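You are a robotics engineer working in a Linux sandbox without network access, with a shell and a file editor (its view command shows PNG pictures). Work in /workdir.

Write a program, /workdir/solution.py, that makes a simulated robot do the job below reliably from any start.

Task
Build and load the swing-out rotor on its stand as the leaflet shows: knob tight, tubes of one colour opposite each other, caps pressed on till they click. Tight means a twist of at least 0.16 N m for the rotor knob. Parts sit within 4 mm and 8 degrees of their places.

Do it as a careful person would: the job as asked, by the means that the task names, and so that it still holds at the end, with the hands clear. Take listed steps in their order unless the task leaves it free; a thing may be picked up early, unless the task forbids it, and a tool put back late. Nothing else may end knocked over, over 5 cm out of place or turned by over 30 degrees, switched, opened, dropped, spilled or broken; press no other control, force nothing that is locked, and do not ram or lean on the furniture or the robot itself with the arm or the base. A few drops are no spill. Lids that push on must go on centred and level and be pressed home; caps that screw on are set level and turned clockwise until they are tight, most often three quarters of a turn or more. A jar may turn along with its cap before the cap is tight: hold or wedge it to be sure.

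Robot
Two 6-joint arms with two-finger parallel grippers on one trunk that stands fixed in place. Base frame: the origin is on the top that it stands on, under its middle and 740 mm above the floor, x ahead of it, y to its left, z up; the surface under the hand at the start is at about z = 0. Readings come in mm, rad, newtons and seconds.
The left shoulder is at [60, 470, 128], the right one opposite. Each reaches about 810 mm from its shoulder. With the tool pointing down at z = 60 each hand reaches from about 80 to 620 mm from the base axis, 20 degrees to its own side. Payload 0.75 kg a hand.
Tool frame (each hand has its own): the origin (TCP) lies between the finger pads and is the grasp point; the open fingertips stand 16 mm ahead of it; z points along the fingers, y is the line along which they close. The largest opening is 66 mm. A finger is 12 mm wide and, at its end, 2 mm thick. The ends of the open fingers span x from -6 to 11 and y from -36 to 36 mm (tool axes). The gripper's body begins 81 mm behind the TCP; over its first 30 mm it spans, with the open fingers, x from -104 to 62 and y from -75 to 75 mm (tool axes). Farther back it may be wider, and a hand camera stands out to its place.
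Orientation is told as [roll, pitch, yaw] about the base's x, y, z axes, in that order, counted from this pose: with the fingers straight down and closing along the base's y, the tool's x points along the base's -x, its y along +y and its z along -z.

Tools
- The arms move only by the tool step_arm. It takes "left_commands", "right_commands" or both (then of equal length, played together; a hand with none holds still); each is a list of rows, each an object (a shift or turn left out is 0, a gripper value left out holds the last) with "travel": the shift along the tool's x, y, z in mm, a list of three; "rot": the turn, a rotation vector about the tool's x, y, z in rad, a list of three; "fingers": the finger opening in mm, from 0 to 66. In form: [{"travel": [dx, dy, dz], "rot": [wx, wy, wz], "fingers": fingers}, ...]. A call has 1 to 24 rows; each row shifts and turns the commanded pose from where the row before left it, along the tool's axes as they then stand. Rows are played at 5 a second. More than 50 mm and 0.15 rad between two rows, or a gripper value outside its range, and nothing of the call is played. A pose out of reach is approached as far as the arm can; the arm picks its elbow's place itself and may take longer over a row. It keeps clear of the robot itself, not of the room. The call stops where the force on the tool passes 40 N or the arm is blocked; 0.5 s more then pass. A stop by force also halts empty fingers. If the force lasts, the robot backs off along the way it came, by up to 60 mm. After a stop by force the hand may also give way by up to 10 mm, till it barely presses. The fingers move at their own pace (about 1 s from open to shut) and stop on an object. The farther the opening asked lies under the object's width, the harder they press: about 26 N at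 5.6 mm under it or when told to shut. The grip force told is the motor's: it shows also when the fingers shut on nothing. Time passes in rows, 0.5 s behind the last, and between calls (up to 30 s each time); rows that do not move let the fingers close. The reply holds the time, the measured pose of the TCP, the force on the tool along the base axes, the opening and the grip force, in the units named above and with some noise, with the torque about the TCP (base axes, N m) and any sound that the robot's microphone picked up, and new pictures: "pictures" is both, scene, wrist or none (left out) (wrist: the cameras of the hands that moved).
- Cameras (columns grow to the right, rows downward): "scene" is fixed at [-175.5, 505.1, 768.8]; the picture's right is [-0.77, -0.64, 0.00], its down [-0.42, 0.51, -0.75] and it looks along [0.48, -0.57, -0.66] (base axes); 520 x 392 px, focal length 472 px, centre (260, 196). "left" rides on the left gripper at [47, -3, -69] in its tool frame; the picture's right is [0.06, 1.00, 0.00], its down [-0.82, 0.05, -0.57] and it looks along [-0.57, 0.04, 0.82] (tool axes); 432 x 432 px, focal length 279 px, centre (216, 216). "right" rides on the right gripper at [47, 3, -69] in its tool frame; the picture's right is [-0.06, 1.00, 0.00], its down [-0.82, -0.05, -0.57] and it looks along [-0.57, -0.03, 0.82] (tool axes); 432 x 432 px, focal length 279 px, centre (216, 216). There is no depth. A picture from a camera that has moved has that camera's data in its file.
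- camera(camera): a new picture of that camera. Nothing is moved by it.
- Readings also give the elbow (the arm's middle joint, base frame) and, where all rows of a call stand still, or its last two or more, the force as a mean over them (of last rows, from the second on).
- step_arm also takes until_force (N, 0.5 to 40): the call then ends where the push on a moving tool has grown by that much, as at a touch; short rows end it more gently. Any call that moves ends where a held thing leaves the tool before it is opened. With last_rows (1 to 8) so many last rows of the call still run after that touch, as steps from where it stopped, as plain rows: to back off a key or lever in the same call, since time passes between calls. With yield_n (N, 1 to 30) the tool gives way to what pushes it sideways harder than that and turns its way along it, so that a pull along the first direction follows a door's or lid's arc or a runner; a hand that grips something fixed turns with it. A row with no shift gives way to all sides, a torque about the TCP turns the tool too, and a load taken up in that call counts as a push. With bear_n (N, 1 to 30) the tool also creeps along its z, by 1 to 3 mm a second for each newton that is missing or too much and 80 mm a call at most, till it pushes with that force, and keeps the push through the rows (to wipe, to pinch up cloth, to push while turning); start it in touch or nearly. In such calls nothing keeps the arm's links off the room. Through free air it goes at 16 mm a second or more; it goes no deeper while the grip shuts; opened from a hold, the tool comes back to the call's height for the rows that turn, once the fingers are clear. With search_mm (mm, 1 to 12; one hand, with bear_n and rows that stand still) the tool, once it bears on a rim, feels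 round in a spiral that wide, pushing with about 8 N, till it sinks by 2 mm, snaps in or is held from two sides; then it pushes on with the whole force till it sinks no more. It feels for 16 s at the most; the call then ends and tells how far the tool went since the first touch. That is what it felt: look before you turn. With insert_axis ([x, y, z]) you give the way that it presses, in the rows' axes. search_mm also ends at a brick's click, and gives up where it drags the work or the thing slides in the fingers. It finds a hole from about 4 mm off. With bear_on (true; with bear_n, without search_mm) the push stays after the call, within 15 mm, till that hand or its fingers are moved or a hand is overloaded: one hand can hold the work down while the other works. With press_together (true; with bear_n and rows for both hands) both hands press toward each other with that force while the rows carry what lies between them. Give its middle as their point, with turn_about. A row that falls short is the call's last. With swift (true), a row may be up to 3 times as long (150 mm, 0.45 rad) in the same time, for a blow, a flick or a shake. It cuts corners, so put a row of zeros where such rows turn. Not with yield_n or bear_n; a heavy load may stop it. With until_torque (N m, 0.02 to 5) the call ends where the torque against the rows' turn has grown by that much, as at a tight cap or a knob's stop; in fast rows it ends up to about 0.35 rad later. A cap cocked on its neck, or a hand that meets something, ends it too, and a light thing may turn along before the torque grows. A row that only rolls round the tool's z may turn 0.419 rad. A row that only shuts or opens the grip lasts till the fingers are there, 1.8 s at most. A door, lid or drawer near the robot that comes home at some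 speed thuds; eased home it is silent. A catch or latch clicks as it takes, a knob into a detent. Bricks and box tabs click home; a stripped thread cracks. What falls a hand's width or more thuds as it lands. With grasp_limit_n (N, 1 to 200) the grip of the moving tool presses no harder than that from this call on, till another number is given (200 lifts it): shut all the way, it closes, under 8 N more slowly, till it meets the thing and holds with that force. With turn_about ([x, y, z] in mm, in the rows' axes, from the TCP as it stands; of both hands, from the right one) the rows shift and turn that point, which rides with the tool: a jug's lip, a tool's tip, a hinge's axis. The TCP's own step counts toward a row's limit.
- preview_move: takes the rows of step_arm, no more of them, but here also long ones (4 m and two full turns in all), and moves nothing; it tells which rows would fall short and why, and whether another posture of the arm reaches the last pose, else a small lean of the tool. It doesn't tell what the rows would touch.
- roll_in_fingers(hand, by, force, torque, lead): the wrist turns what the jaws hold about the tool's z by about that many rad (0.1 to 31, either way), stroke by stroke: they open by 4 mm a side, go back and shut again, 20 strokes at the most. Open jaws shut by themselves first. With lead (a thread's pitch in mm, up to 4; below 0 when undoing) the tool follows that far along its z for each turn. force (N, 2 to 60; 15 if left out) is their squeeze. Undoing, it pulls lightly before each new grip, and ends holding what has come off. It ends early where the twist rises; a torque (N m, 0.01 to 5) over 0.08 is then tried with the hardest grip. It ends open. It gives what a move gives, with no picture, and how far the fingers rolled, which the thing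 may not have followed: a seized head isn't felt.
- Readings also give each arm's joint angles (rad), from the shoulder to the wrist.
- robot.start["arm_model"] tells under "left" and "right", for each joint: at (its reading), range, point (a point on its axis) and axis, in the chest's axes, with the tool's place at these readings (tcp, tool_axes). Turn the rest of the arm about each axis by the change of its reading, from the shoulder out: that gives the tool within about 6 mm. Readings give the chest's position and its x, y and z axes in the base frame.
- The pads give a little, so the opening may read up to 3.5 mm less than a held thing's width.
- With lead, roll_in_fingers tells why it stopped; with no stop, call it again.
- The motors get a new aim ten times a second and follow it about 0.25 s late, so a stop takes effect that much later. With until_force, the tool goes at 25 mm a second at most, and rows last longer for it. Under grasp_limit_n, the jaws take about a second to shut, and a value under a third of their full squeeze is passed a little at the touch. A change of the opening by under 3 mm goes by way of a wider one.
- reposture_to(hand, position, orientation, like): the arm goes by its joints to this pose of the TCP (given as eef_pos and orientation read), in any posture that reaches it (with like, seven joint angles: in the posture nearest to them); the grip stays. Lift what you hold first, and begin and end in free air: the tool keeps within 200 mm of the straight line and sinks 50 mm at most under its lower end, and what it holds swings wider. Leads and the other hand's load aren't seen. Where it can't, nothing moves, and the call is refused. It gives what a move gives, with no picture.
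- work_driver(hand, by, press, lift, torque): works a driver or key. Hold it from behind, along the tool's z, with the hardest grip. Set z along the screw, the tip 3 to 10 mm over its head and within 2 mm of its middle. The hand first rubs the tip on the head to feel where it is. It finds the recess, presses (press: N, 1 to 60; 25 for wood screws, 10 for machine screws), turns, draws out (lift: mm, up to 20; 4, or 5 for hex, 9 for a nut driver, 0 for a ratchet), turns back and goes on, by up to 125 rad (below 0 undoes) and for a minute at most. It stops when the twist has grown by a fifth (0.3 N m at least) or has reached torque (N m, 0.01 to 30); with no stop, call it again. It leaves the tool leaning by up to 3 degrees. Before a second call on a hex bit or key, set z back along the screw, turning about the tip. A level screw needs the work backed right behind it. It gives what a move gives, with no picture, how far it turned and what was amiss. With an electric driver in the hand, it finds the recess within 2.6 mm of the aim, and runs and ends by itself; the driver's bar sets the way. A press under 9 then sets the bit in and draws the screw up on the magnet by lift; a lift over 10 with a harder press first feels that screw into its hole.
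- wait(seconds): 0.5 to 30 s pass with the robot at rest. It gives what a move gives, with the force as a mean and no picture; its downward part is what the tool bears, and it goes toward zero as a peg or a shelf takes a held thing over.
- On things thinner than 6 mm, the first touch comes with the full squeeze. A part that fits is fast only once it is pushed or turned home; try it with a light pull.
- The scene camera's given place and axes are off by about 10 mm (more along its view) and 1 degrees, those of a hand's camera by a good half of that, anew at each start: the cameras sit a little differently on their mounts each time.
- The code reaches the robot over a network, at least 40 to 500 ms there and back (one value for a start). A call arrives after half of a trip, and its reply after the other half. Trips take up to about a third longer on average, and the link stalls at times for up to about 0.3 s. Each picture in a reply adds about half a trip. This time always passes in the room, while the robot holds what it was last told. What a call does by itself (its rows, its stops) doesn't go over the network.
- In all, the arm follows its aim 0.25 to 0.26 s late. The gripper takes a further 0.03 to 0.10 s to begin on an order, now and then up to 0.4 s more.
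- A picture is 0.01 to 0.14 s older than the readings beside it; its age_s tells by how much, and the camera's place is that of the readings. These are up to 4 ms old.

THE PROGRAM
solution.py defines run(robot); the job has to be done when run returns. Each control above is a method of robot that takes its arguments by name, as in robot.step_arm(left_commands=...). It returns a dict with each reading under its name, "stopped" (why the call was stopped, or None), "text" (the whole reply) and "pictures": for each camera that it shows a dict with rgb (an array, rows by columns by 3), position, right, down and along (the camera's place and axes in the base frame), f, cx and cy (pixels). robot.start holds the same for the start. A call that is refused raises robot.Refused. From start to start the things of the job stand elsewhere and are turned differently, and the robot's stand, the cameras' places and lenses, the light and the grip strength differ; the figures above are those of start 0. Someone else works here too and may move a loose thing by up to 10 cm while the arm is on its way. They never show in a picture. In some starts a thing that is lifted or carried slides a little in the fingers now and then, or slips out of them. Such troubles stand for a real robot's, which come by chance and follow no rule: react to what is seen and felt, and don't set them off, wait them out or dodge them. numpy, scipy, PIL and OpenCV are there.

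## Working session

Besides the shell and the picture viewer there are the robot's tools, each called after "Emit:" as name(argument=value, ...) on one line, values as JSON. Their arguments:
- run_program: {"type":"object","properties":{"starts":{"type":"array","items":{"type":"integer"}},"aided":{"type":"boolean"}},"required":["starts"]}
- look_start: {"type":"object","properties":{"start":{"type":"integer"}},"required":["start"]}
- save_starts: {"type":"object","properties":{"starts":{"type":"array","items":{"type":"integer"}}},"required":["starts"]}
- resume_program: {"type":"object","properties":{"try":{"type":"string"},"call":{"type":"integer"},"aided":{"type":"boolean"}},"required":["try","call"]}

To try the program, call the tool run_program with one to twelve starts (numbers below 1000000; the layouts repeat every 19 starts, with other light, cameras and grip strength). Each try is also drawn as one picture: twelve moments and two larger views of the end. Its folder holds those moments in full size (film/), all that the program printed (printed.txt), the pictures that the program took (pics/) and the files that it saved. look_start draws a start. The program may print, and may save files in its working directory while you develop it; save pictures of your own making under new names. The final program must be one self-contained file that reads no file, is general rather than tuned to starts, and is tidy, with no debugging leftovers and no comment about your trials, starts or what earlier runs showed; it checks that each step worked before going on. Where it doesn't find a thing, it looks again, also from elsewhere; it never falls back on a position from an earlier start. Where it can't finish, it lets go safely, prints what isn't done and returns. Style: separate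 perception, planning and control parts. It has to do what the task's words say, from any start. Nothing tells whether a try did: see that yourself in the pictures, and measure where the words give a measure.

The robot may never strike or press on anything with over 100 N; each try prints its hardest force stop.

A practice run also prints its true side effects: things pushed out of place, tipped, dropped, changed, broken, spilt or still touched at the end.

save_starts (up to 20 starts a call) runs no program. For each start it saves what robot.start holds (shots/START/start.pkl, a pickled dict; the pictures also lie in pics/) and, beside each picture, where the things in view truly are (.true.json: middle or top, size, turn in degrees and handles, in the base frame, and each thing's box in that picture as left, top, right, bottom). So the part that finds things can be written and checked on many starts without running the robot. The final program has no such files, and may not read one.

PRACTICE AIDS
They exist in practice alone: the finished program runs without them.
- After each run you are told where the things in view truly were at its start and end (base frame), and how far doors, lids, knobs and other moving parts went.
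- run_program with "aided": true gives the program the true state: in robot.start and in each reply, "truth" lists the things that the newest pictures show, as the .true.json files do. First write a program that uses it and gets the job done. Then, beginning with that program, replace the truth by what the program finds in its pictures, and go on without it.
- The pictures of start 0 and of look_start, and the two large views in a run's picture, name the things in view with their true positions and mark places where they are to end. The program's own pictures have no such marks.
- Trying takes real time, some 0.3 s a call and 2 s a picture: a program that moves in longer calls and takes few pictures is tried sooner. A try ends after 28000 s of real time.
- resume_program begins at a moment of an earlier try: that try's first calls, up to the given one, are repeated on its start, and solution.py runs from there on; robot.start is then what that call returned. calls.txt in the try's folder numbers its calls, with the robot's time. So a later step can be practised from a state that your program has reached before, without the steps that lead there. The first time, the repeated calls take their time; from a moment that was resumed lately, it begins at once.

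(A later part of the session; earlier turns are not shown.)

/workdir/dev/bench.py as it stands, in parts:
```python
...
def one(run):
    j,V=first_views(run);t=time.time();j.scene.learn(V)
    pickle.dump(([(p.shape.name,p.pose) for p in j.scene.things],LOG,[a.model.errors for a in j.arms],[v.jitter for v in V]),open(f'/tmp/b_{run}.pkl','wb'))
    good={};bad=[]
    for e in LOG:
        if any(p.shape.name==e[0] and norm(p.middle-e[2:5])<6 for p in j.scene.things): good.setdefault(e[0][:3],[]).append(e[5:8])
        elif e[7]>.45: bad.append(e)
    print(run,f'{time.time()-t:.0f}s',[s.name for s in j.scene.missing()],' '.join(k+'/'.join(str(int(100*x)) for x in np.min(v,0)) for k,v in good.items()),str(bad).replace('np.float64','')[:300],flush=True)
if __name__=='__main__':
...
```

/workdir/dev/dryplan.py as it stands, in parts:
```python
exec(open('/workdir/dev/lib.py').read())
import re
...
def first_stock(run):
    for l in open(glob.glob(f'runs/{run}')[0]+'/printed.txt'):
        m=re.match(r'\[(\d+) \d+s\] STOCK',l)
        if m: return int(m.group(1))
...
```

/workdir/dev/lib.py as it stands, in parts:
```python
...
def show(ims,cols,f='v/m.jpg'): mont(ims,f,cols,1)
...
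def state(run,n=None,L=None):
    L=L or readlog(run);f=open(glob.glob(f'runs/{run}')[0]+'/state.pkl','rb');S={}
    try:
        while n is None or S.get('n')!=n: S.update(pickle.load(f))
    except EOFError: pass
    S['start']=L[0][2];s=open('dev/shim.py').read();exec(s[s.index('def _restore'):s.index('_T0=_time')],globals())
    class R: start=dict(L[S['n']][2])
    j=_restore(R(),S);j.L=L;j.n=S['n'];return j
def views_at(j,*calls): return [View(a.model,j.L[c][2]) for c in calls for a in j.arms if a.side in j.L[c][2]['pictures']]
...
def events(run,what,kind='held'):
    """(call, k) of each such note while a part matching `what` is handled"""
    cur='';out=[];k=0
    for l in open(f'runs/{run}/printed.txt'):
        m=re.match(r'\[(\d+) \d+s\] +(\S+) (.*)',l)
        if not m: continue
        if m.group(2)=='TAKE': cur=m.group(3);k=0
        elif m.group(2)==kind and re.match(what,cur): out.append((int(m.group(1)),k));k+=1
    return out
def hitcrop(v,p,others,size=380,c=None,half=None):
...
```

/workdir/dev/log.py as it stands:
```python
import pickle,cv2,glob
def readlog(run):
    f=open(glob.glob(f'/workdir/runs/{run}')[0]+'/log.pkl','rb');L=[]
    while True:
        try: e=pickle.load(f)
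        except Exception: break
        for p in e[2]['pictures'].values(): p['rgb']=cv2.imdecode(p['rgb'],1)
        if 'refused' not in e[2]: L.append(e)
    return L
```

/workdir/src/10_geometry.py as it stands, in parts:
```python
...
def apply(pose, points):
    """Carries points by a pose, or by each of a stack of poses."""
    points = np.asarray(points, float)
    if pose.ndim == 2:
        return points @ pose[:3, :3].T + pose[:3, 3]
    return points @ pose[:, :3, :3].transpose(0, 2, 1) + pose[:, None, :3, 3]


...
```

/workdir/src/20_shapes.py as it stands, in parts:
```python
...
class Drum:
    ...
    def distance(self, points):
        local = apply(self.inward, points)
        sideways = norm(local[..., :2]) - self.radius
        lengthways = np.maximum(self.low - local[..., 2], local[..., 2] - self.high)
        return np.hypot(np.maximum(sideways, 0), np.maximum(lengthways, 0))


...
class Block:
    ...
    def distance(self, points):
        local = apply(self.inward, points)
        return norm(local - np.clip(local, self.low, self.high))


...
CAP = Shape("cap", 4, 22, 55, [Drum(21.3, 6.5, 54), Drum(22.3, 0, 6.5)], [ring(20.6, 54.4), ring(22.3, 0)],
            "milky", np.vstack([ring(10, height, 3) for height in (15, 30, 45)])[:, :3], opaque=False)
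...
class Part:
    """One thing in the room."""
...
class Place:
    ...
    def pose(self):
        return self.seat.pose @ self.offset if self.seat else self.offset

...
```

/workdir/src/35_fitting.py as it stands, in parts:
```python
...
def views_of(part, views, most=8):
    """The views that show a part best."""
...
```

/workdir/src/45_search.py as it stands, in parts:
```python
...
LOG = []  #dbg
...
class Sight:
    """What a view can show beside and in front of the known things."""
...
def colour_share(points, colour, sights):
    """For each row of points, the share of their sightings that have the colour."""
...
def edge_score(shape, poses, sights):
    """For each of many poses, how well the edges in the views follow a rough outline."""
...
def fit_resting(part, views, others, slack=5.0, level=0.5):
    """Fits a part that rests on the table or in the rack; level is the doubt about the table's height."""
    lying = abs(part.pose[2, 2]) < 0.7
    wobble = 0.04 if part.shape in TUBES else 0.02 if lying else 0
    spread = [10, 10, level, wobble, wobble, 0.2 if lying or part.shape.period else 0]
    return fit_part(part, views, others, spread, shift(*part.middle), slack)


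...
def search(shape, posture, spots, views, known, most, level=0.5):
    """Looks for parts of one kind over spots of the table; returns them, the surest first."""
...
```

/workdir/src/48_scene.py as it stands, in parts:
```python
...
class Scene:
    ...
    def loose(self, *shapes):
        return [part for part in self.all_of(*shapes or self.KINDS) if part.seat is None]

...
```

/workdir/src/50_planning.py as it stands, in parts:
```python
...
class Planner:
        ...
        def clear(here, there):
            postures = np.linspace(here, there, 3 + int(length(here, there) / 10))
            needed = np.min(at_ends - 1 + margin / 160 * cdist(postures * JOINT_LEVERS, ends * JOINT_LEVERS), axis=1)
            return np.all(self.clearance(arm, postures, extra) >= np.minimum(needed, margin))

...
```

View /workdir/v/m.jpg

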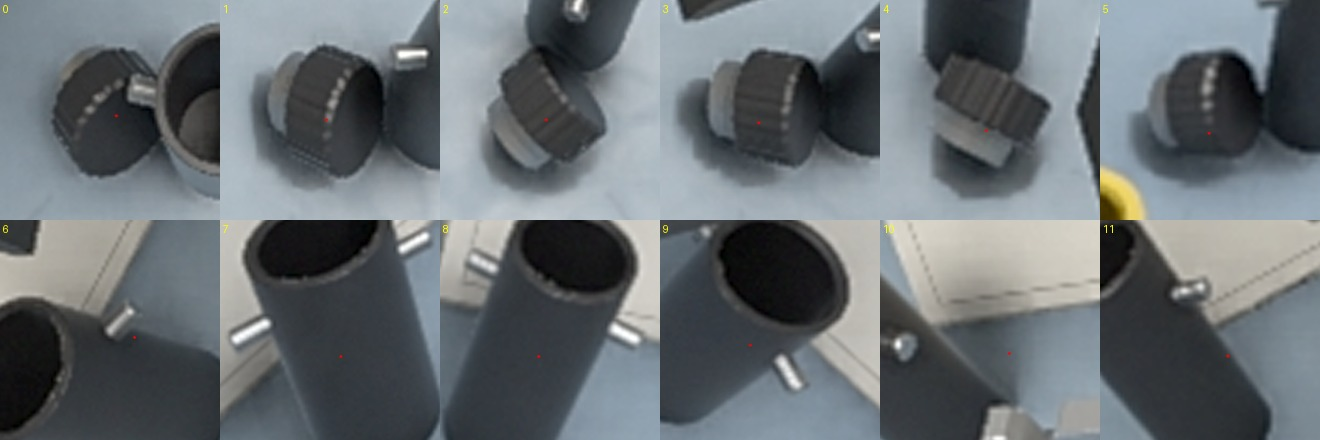

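```bash
cd /workdir; export OMP_NUM_THREADS=1; grep STOCK runs/018_start42/printed.txt | tail -1; grep STOCK runs/018_start56/printed.txt | tail -1| grep -o "('adapter[^)]*)"; cat > /tmp/t.py <<'E'
exec(open('/workdir/dev/lib.py').read())
run='018_start42';L=readlog(run);n=int(re.findall(r'\[(\d+) \d+s\] STOCK',open(f'runs/{run}/printed.txt').read())[-1]);p=state(run,n,L).scene.loose(CAP)[0]
j=state(run,79,L);V=views_at(j,*range(1,80));K=j.scene.things
LOG.clear();search(CAP,'upright',j.scene.spots,V,K,3);print(str(LOG).replace('np.float64',''))
f=fit_resting(p,views_of(p,V),K);print(f.support,f.evidence,f.pose[:3,3]);S=[Sight(v,K) for v in V]
print(colour_share(apply(f.pose,CAP.colour_points)[None],'milky',S),edge_score(CAP,f.pose[None],S),[(t.shape.name,t.distance(p.middle)) for t in K if t.distance(p.middle)<40],[m.table_colour for m in j.scene.models])
show([hitcrop(v,Part(CAP,f.pose),K,190,half=50) for v in views_of(p,V,8)],8)
E
python /tmp/t.py
```

```text
[734 1794s] STOCK [('cap', 471, -397, 27, 0)]
('adapter', 241, -134, 49, 0)
[('cap', 'upright', 466, -392, 28, (0.43), (0.93), (0.49), 418)]
0.594177735544648 432 [ 468.92 -395.88   -0.71]
[0.93] [0.46] [] [array([ 92.89, 107.86, 129.13], dtype=float32), array([ 84.75, 103.41, 126.97], dtype=float32)]
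```

View /workdir/v/m.jpg

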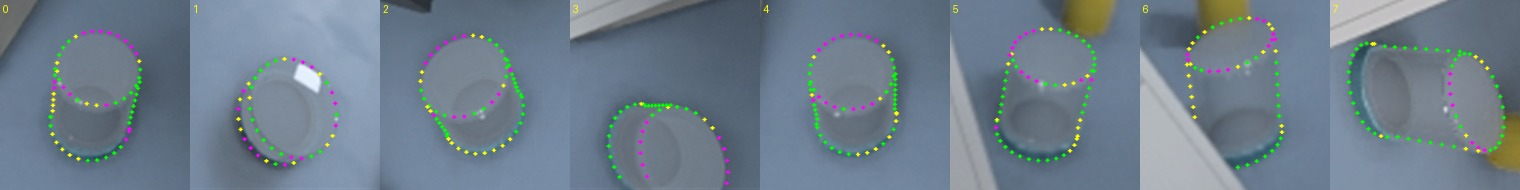

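```bash
cd /workdir && ls && wc -l src/*.py
```

```text
__pycache__
bak
build.sh
dev
exp
mont.py
pics
runs
shots
solution.py
src
start0
tagm.py
v
    18 src/00_head.py
   173 src/10_geometry.py
   271 src/20_shapes.py
    56 src/25_body.py
   143 src/30_views.py
   114 src/35_fitting.py
   163 src/40_calibration.py
   200 src/45_search.py
   224 src/48_scene.py
   359 src/50_planning.py
   175 src/60_control.py
   334 src/65_skills.py
    96 src/70_job.py
  2326 total
```

```bash
cd /workdir && cat src/00_head.py src/10_geometry.py src/20_shapes.py
```

```text
"""Builds and loads a swing-out centrifuge rotor with two arms.

The file has five parts: geometry, perception, planning, control and the job itself.
Lengths are in mm, angles in rad, and poses are 4 x 4 matrices in the base frame.
"""
import itertools
import math
from contextlib import suppress
from dataclasses import dataclass, replace
from functools import cached_property

import cv2
import numpy as np
from scipy import sparse
from scipy.sparse.csgraph import connected_components, dijkstra
from scipy.spatial.distance import cdist
from scipy.spatial.transform import Rotation

# ======================================================================================
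# Geometry: poses and arm kinematics
# ======================================================================================

DEG = math.pi / 180
UP = np.array([0.0, 0.0, 1.0])
SIDES = ("left", "right")


def shift(x=0.0, y=0.0, z=0.0):
    """Pure translations; the arguments may be arrays."""
    position = np.stack(np.broadcast_arrays(x, y, z), axis=-1)
    result = np.zeros(position.shape[:-1] + (4, 4)) + np.eye(4)
    result[..., :3, 3] = position
    return result


def turn(axis, angle):
    """Pure rotations about "x", "y" or "z"; the angle may be an array."""
    i, j = {"x": (1, 2), "y": (2, 0), "z": (0, 1)}[axis]
    result = np.zeros(np.shape(angle) + (4, 4)) + np.eye(4)
    result[..., i, i] = result[..., j, j] = np.cos(angle)
    result[..., j, i] = np.sin(angle)
    result[..., i, j] = -result[..., j, i]
    return result


def make_pose(rotation, position):
    result = np.eye(4)
    result[:3, :3] = rotation
    result[:3, 3] = position
    return result


def inverse(pose):
    return make_pose(pose[:3, :3].T, -pose[:3, :3].T @ pose[:3, 3])


def apply(pose, points):
    """Carries points by a pose, or by each of a stack of poses."""
    points = np.asarray(points, float)
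    if pose.ndim == 2:
        return points @ pose[:3, :3].T + pose[:3, 3]
    return points @ pose[:, :3, :3].transpose(0, 2, 1) + pose[:, None, :3, 3]


def nudge(pose, delta):
    """Shifts a pose by delta[:3] and turns it about its origin by the vector delta[3:]."""
    delta = np.asarray(delta, float)
    return make_pose(cv2.Rodrigues(delta[3:])[0] @ pose[:3, :3], pose[:3, 3] + delta[:3])


def difference(pose, origin):
    """The nudge that leads from origin to pose."""
    spin = Rotation.from_matrix(pose[:3, :3] @ origin[:3, :3].T).as_rotvec()
    return np.r_[pose[:3, 3] - origin[:3, 3], spin]


def norm(vectors):
    return np.sqrt(np.sum(np.square(vectors), axis=-1))


def unit(vectors):
    vectors = np.asarray(vectors, float)
    return vectors / np.maximum(norm(vectors), 1e-9)[..., None]


def bearing(vector):
    return math.atan2(vector[1], vector[0])


def wrap(angle, period=2 * math.pi):
    return (angle + period / 2) % period - period / 2


def lean(pose):
    """The angle between a pose's z axis and the vertical."""
    return math.acos(float(np.clip(pose[2, 2], -1, 1)))


def levelled(pose, height):
    """A nearly upright pose made plumb about the point of its axis at that height."""
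    return shift(*apply(pose, [0, 0, height]) - height * UP) @ turn("z", bearing(pose[:, 0]))


FINGERS_DOWN = turn("y", math.pi)


def hand_attitude(heading, tilt, roll=0.0):
    """Fingers down and rolled about the vertical, then tilted to point toward a heading."""
    return turn("z", heading) @ turn("y", -np.asarray(tilt)) @ turn("z", roll) @ FINGERS_DOWN


class Chain:
    """Kinematics of one arm: waist, shoulder, elbow, forearm roll, wrist pitch, wrist roll."""

    LOWER = np.array([-3.0, -1.75, 0.33, -2.9, 0.22, -2.97])
    UPPER = np.array([3.0, 1.17, 3.00, 2.9, 2.12, 2.97])
    LINK = 300.0
    ELBOW_SETBACK = 59.55
    HAND_LENGTH = 199.75

    def __init__(self, shoulder, offsets=(0.0,) * 6):
        self.shoulder = shoulder
        self.offsets = np.array(offsets)

    def frames(self, joints):
        """Poses of the upper arm, the forearm and the tool."""
        q = np.moveaxis(joints + self.offsets, -1, 0)
        upper = self.shoulder @ turn("z", q[0]) @ turn("y", q[1])
        fore = upper @ shift(self.ELBOW_SETBACK, 0, self.LINK) @ turn("y", q[2] - math.pi / 2)
        wrist = fore @ shift(self.LINK) @ turn("x", q[3]) @ turn("y", q[4]) @ turn("x", q[5])
        return upper, fore, wrist @ shift(self.HAND_LENGTH) @ turn("y", math.pi / 2)

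    def tool(self, joints):
        return self.frames(joints)[2]

    def solve(self, tool):
        """Joint angles for one tool pose or a stack of them (elbow up, wrist bent down)."""
        local = inverse(self.shoulder) @ tool
        x, y, z = np.moveaxis(local[..., :3, 3] - self.HAND_LENGTH * local[..., :3, 2], -1, 0)
        upper, fore = math.hypot(self.ELBOW_SETBACK, self.LINK), self.LINK
        setback = math.atan2(self.ELBOW_SETBACK, self.LINK)
        cosine = np.clip((x * x + y * y + z * z - upper**2 - fore**2) / (2 * upper * fore), -1, 1)
        bend = np.arccos(cosine)
        waist = np.arctan2(y, x)
        rise = np.arctan2(np.hypot(x, y), z) - np.arctan2(fore * np.sin(bend), upper + fore * cosine)
        rest = turn("y", math.pi / 2 - rise - bend) @ turn("z", -waist) @ local @ turn("y", -math.pi / 2)
        joints = [waist, rise - setback, bend + setback,
                  np.arctan2(rest[..., 1, 0], -rest[..., 2, 0]),
                  np.arccos(np.clip(rest[..., 0, 0], -1, 1)),
                  np.arctan2(rest[..., 0, 1], rest[..., 0, 2])]
        return np.stack(joints, axis=-1) - self.offsets

    @classmethod
    def slack(cls, joints):
        """How far the joints stay from their limits; below 0 the pose is out of reach."""
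        return np.minimum(joints - cls.LOWER, cls.UPPER - joints).min(axis=-1)

    def jacobian(self, joints):
        tools = self.tool(joints + np.vstack([np.zeros(6), 1e-5 * np.eye(6)]))
        return np.array([difference(tool, tools[0]) for tool in tools[1:]]).T / 1e-5


class Readings:
    """Translates between one arm's raw readings and joint angles."""

    def __init__(self, start, side):
        self.side = side
        model = start["arm_model"][side]
        self.chain = Chain(shift(*np.add(model["point"][1], [0, 0, start["chest position"][2]])))
        mirror = model["axis"][0][2]
        self.signs = np.array([mirror, 1, 1, mirror, 1, mirror])

    def tool(self, reply):
        attitude = Rotation.from_euler("xyz", reply[self.side + "_orientation"]).as_matrix()
        return make_pose(attitude, reply[self.side + "_eef_pos"]) @ FINGERS_DOWN

    def joints(self, reply):
        """The coarsely told joint angles, sharpened by the finely told tool pose."""
        told = np.delete(reply[self.side + "_joint angles"], 2) * self.signs
        weight = np.array([10, 10, 10, 2000, 2000, 2000.0])
        system = np.vstack([self.chain.jacobian(told) * weight[:, None], 700 * np.eye(6)])
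        error = np.r_[difference(self.tool(reply), self.chain.tool(told)) * weight, np.zeros(6)]
        return told + np.linalg.lstsq(system, error, rcond=None)[0]

    def posture_request(self, joints):
        tool = self.chain.tool(joints)
        attitude = Rotation.from_matrix((tool @ FINGERS_DOWN)[:3, :3]).as_euler("xyz")
        return {"hand": self.side, "position": tool[:3, 3].tolist(), "orientation": attitude.tolist(),
                "like": np.insert(joints * self.signs, 2, 0.0).tolist()}


# ======================================================================================
# Geometry: the parts
# ======================================================================================

def ring(radius, height, count=28):
    """Points and tangents of a level circle, as rows of six numbers."""
    angle = (np.arange(count) + 0.5) * 2 * math.pi / count
    cosine, sine = np.cos(angle), np.sin(angle)
    return np.column_stack([radius * cosine, radius * sine, np.full(count, height), -sine, cosine, np.zeros(count)])


def line(start, end, spacing=7.0):
    """Points and tangents of a straight edge."""
    along = np.subtract(end, start)
    count = max(round(norm(along) / spacing), 1)
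    return np.hstack([start + (np.arange(count)[:, None] + 0.5) / count * along, np.tile(unit(along), (count, 1))])


def loop(*corners):
    return np.vstack([line(a, b) for a, b in zip(corners, corners[1:] + corners[:1])])


def carry_edges(pose, edges):
    return np.hstack([apply(pose, edges[:, :3]), edges[:, 3:] @ pose[:3, :3].T])


def crossing(start, along, low, high):
    """Where rays enter and leave a slab, as shares of their length."""
    along = np.where(np.abs(along) < 1e-9, 1e-9, along)
    first, second = (low - start) / along, (high - start) / along
    return np.minimum(first, second), np.maximum(first, second)


class Drum:
    """A solid cylinder about the z axis of its pose."""

    TAPER = 1.0  # the share of the radius that is left at the low end

    def __init__(self, radius, low, high, pose=np.eye(4)):
        self.radius, self.low, self.high = radius, low, high
        self.pose, self.inward = pose, inverse(pose)
        self.corners = apply(pose, np.vstack([ring(radius, low, 12), ring(radius, high, 12)])[:, :3])

    def flanks(self, eye):
        """The two straight edges of the silhouette."""
        eye = apply(self.inward, eye)
        half = math.acos(self.radius / max(norm(eye[:2]), self.radius))
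        edge = line((self.radius * self.TAPER, 0, self.low), (self.radius, 0, self.high), min(0.7 * self.radius, 6.0))
        return np.vstack([carry_edges(self.pose @ turn("z", bearing(eye) + side), edge) for side in (-half, half)])

    def hides(self, points, eye, growth):
        start = apply(self.inward, points)
        along = apply(self.inward, eye) - start
        enter, leave = crossing(start[:, 2], along[:, 2], self.low - growth, self.high + growth)
        squared = np.sum(along[:, :2] ** 2, axis=1) + 1e-9
        nearest = -np.sum(start[:, :2] * along[:, :2], axis=1) / squared
        spread = nearest**2 - (np.sum(start[:, :2] ** 2, axis=1) - (self.radius + growth) ** 2) / squared
        half = np.sqrt(np.maximum(spread, 0))
        return np.maximum(np.maximum(enter, nearest - half), 0) < np.minimum(np.minimum(leave, nearest + half), 1)

    def distance(self, points):
        local = apply(self.inward, points)
        sideways = norm(local[..., :2]) - self.radius
        lengthways = np.maximum(self.low - local[..., 2], local[..., 2] - self.high)
        return np.hypot(np.maximum(sideways, 0), np.maximum(lengthways, 0))


class Cone(Drum):
    """A drum whose outline runs to a point at its low end."""

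    TAPER = 0.1

    def hides(self, points, eye, growth):
        return np.zeros(len(points), bool)


class ClearDrum(Cone):
    """A drum that takes up room but does not show."""

    def flanks(self, eye):
        return np.zeros((0, 6))


class Block:
    """A solid box along the axes of its pose."""

    def __init__(self, corner, opposite, pose=np.eye(4)):
        self.low, self.high = np.minimum(corner, opposite), np.maximum(corner, opposite)
        self.inward = inverse(pose)
        self.corners = apply(pose, list(itertools.product(*zip(corner, opposite))))

    def flanks(self, eye):
        return np.zeros((0, 6))

    def hides(self, points, eye, growth):
        start = apply(self.inward, points)
        enter, leave = crossing(start, apply(self.inward, eye) - start, self.low - growth, self.high + growth)
        return np.maximum(enter.max(axis=1), 0) < np.minimum(leave.min(axis=1), 1)

    def distance(self, points):
        local = apply(self.inward, points)
        return norm(local - np.clip(local, self.low, self.high))


@dataclass(eq=False)
class Shape:
    """A kind of part. Its origin is the middle of its foot, and z is its axis."""

    name: str
    number: int
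    radius: float
    height: float
    solids: list
    edges: list
    colour: str
    colour_points: list
    period: float = 0.0  # the turn after which it looks the same; 0 if it is round
    opaque: bool = True

    def hides(self, points, eye, growth):
        return np.any([solid.hides(points, eye, growth) for solid in self.solids], axis=0)

    def outline(self, eye):
        """The edges that an eye sees, all in the part's own axes."""
        edges = np.vstack(self.edges + [solid.flanks(eye) for solid in self.solids])
        return edges[~self.hides(edges[:, :3], eye, -0.3)]


QUARTERS = turn("z", np.arange(4) * math.pi / 2)
PIN_HEIGHT = 68.5
PIN_AXES = shift(z=PIN_HEIGHT) @ turn("x", np.array([-0.5, 0.5]) * math.pi)


def rotor_shape():
    solids, edges = [Drum(19, 12, 38)], [ring(19, 38)]
    for quarter in QUARTERS:
        solids.append(Block((0, -30, 0), (42, 30, 12), quarter))
        own = [line((42, -20, 12), (42, 20, 12)), line((8.4, -8.4, 38), (8.4, 8.4, 38), 5),
               carry_edges(shift(30, 30), ring(12, 12, 12)[:3])]
        for inner, outer in ((20.3, 28.8), (-20.3, -28.8)):
            solids += [Block((40, inner, 0), (83.5, outer, 10), quarter), Block((40, inner, 10), (65, outer, 20), quarter),
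                       Block((78.5, inner, 10), (83.5, outer, 20), quarter)]
            own += [loop((near, inner, 20), (far, inner, 20), (far, outer, 20), (near, outer, 20))
                    for near, far in ((40, 64.5), (79, 83.5))]
            own += [line((42, y, 0), (83.5, y, 0)) for y in (inner, outer)]
            own += [line((83.5, y, 0), (83.5, y, 20)) for y in (inner, outer)] + [line((83.5, inner, 0), (83.5, outer, 0))]
        edges.append(carry_edges(quarter, np.vstack(own)))
    marks = apply(QUARTERS, [(28, 0, 12), (55, 24.5, 15), (55, -24.5, 15)]).reshape(-1, 3)
    return Shape("rotor", 1, 88, 38, solids, edges, "grey", marks, math.pi / 2)


def tube_shape(colour, filled_to):
    solids = [Drum(10.6, 109.6, 120), ClearDrum(7.8, 20, 110), Drum(7, 22.7, filled_to), Cone(7, 1.5, 22.7)]
    return Shape(colour + " tube", 2, 10.5, 120, solids, [ring(10.6, 120, 20), ring(10.6, 109.6, 20), ring(7, filled_to, 8)],
                 colour, ring(4, 115, 4)[:, :3])


STAND = Shape("stand", 1, 57.5, 134,
              [Drum(57.5, 0, 8), Drum(20, 8, 76.3), Block((-8, -8, 76), (8, 8, 112)), Drum(4.9, 114, 133)],
              [ring(57.5, 8, 48), ring(57.5, 0, 48), ring(20, 76.3), ring(4, 134, 10)]
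              + [carry_edges(quarter, line((8, 8, 77), (8, 8, 111), 4)) for quarter in QUARTERS],
              "black", ring(42, 8, 12)[:, :3], math.pi / 2)
ROTOR = rotor_shape()
COLLAR = Shape("collar", 1, 16, 12, [Drum(15.9, 0, 12)], [ring(15.9, 12), ring(15.9, 0), ring(6.1, 12, 14)],
               "yellow", ring(11, 8, 6)[:, :3])
KNOB = Shape("knob", 1, 19, 28, [Drum(18.7, 12.5, 27.5), Drum(13, 0, 12.5)], [ring(18.6, 27.5), ring(18.7, 12.5)],
             "black", ring(11, 20, 6)[:, :3])
BUCKET = Shape("bucket", 4, 19, 90, [Drum(18.85, 0.3, 89.6)] + [Drum(3.4, 19, 28, axis) for axis in PIN_AXES],
               [ring(18.85, 89.6), ring(18.85, 0.3), ring(16.4, 89.5, 16)]
               + [carry_edges(axis, ring(3.4, 28, 6)) for axis in PIN_AXES],
               "dark", line((0, 0, 0), (0, 0, 90), 15)[:, :3], math.pi)
ADAPTER = Shape("adapter", 4, 14.8, 99, [Drum(14.7, 0.3, 98.8)], [ring(14.7, 98.8), ring(14.7, 0.3), ring(9, 98.6, 14)],
                "yellow", line((0, 0, 0), (0, 0, 99), 16)[:, :3])
TUBES = (tube_shape("blue", 60.5), tube_shape("red", 90.5))
CAP = Shape("cap", 4, 22, 55, [Drum(21.3, 6.5, 54), Drum(22.3, 0, 6.5)], [ring(20.6, 54.4), ring(22.3, 0)],
            "milky", np.vstack([ring(10, height, 3) for height in (15, 30, 45)])[:, :3], opaque=False)
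RACK = Shape("rack", 1, 90, 50, [Block((-84, -20, 0), (84, 20, 50))],
             [loop((-84, -20, 50), (84, -20, 50), (84, 20, 50), (-84, 20, 50))],
             "grey", line((-84, 14, 50), (84, 14, 50), 28)[:, :3], math.pi)
LEAFLET_SLANT = turn("y", 30 * DEG)
LEAFLET = Shape("leaflet", 1, 470, 266, [Block((0, -210, 0), (300, 210, 307), LEAFLET_SLANT)],
                [carry_edges(LEAFLET_SLANT, loop((0, -210, 7), (0, 210, 7), (0, 210, 307), (0, -210, 307)))],
                "grey", apply(LEAFLET_SLANT, line((0, -240, 100), (0, 240, 100), 80)[:, :3]), 2 * math.pi)
WALL = Shape("wall", 2, 3000, 1500, [Block((0, -2000, 0), (1000, 2000, 1500))], [], "grey", [], opaque=False)


@dataclass(eq=False)
class Part:
    """One thing in the room."""

    shape: Shape
    pose: np.ndarray
    seat: "Part" = None  # what it has been mounted on
    fastened: bool = False  # screwed tight or clicked home

    @property
    def foot(self):
        return self.pose[:3, 3]

    @property
    def middle(self):
        return self.foot + self.pose[:3, 2] * self.shape.height / 2

    @property
    def top(self):
        return self.foot + self.pose[:3, 2] * self.shape.height

    @property
    def perched(self):
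        """Whether it rests on something else than the table or the rack's floor."""
        upright = abs(self.pose[2, 2])
        if upright > 0.7:
            return upright < 0.99 or self.middle[2] > self.shape.height / 2 + 8
        return upright > 0.07 or self.middle[2] > self.shape.radius + 3

    @property
    def size(self):
        """The radius of a ball about the middle that holds the part."""
        return math.hypot(self.shape.radius, self.shape.height / 2)

    def hides(self, points, eye):
        inward = inverse(self.pose)
        return self.shape.hides(apply(inward, points), apply(inward, eye), 0.7)

    def distance(self, points):
        local = apply(inverse(self.pose), points)
        return np.min([solid.distance(local) for solid in self.shape.solids], axis=0)


# The leaflet's steps in order: the parts, what carries them, and where they belong in its axes.
# Where a step has two kinds of parts, they take turns round the stand.
LEAFLET_STEPS = [
    ((ROTOR,), STAND, [shift(z=76.3)]),
    ((COLLAR,), ROTOR, [shift(z=38)]),
    ((KNOB,), COLLAR, [shift(z=12)]),
    ((BUCKET,), ROTOR, QUARTERS @ shift(71.7, 0, 12.9 - PIN_HEIGHT)),
    ((ADAPTER,), BUCKET, [shift(z=3.5)]),
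    (TUBES, ADAPTER, [shift(z=5.5)]),
    ((CAP,), BUCKET, [shift(z=81)]),
]


@dataclass(eq=False)
class Place:
    """Where a part belongs on its seat or, without a seat, where it is put on the table."""

    shape: Shape
    seat: Part
    offset: np.ndarray
    stopover: bool = False  # the part only waits here to be taken on

    @property
    def pose(self):
        return self.seat.pose @ self.offset if self.seat else self.offset

    def lent_to(self, shape):
        """This place as a stopover for a tube of either colour, or None."""
        return replace(self, shape=shape, stopover=True) if shape in TUBES and self.shape in TUBES else None

    def turned(self, angle):
        return replace(self, offset=self.offset @ turn("z", angle))


class Trouble(Exception):
    """A step did not work out."""


class NoWay(Trouble):
    """A move was not begun, because it cannot be made."""
```

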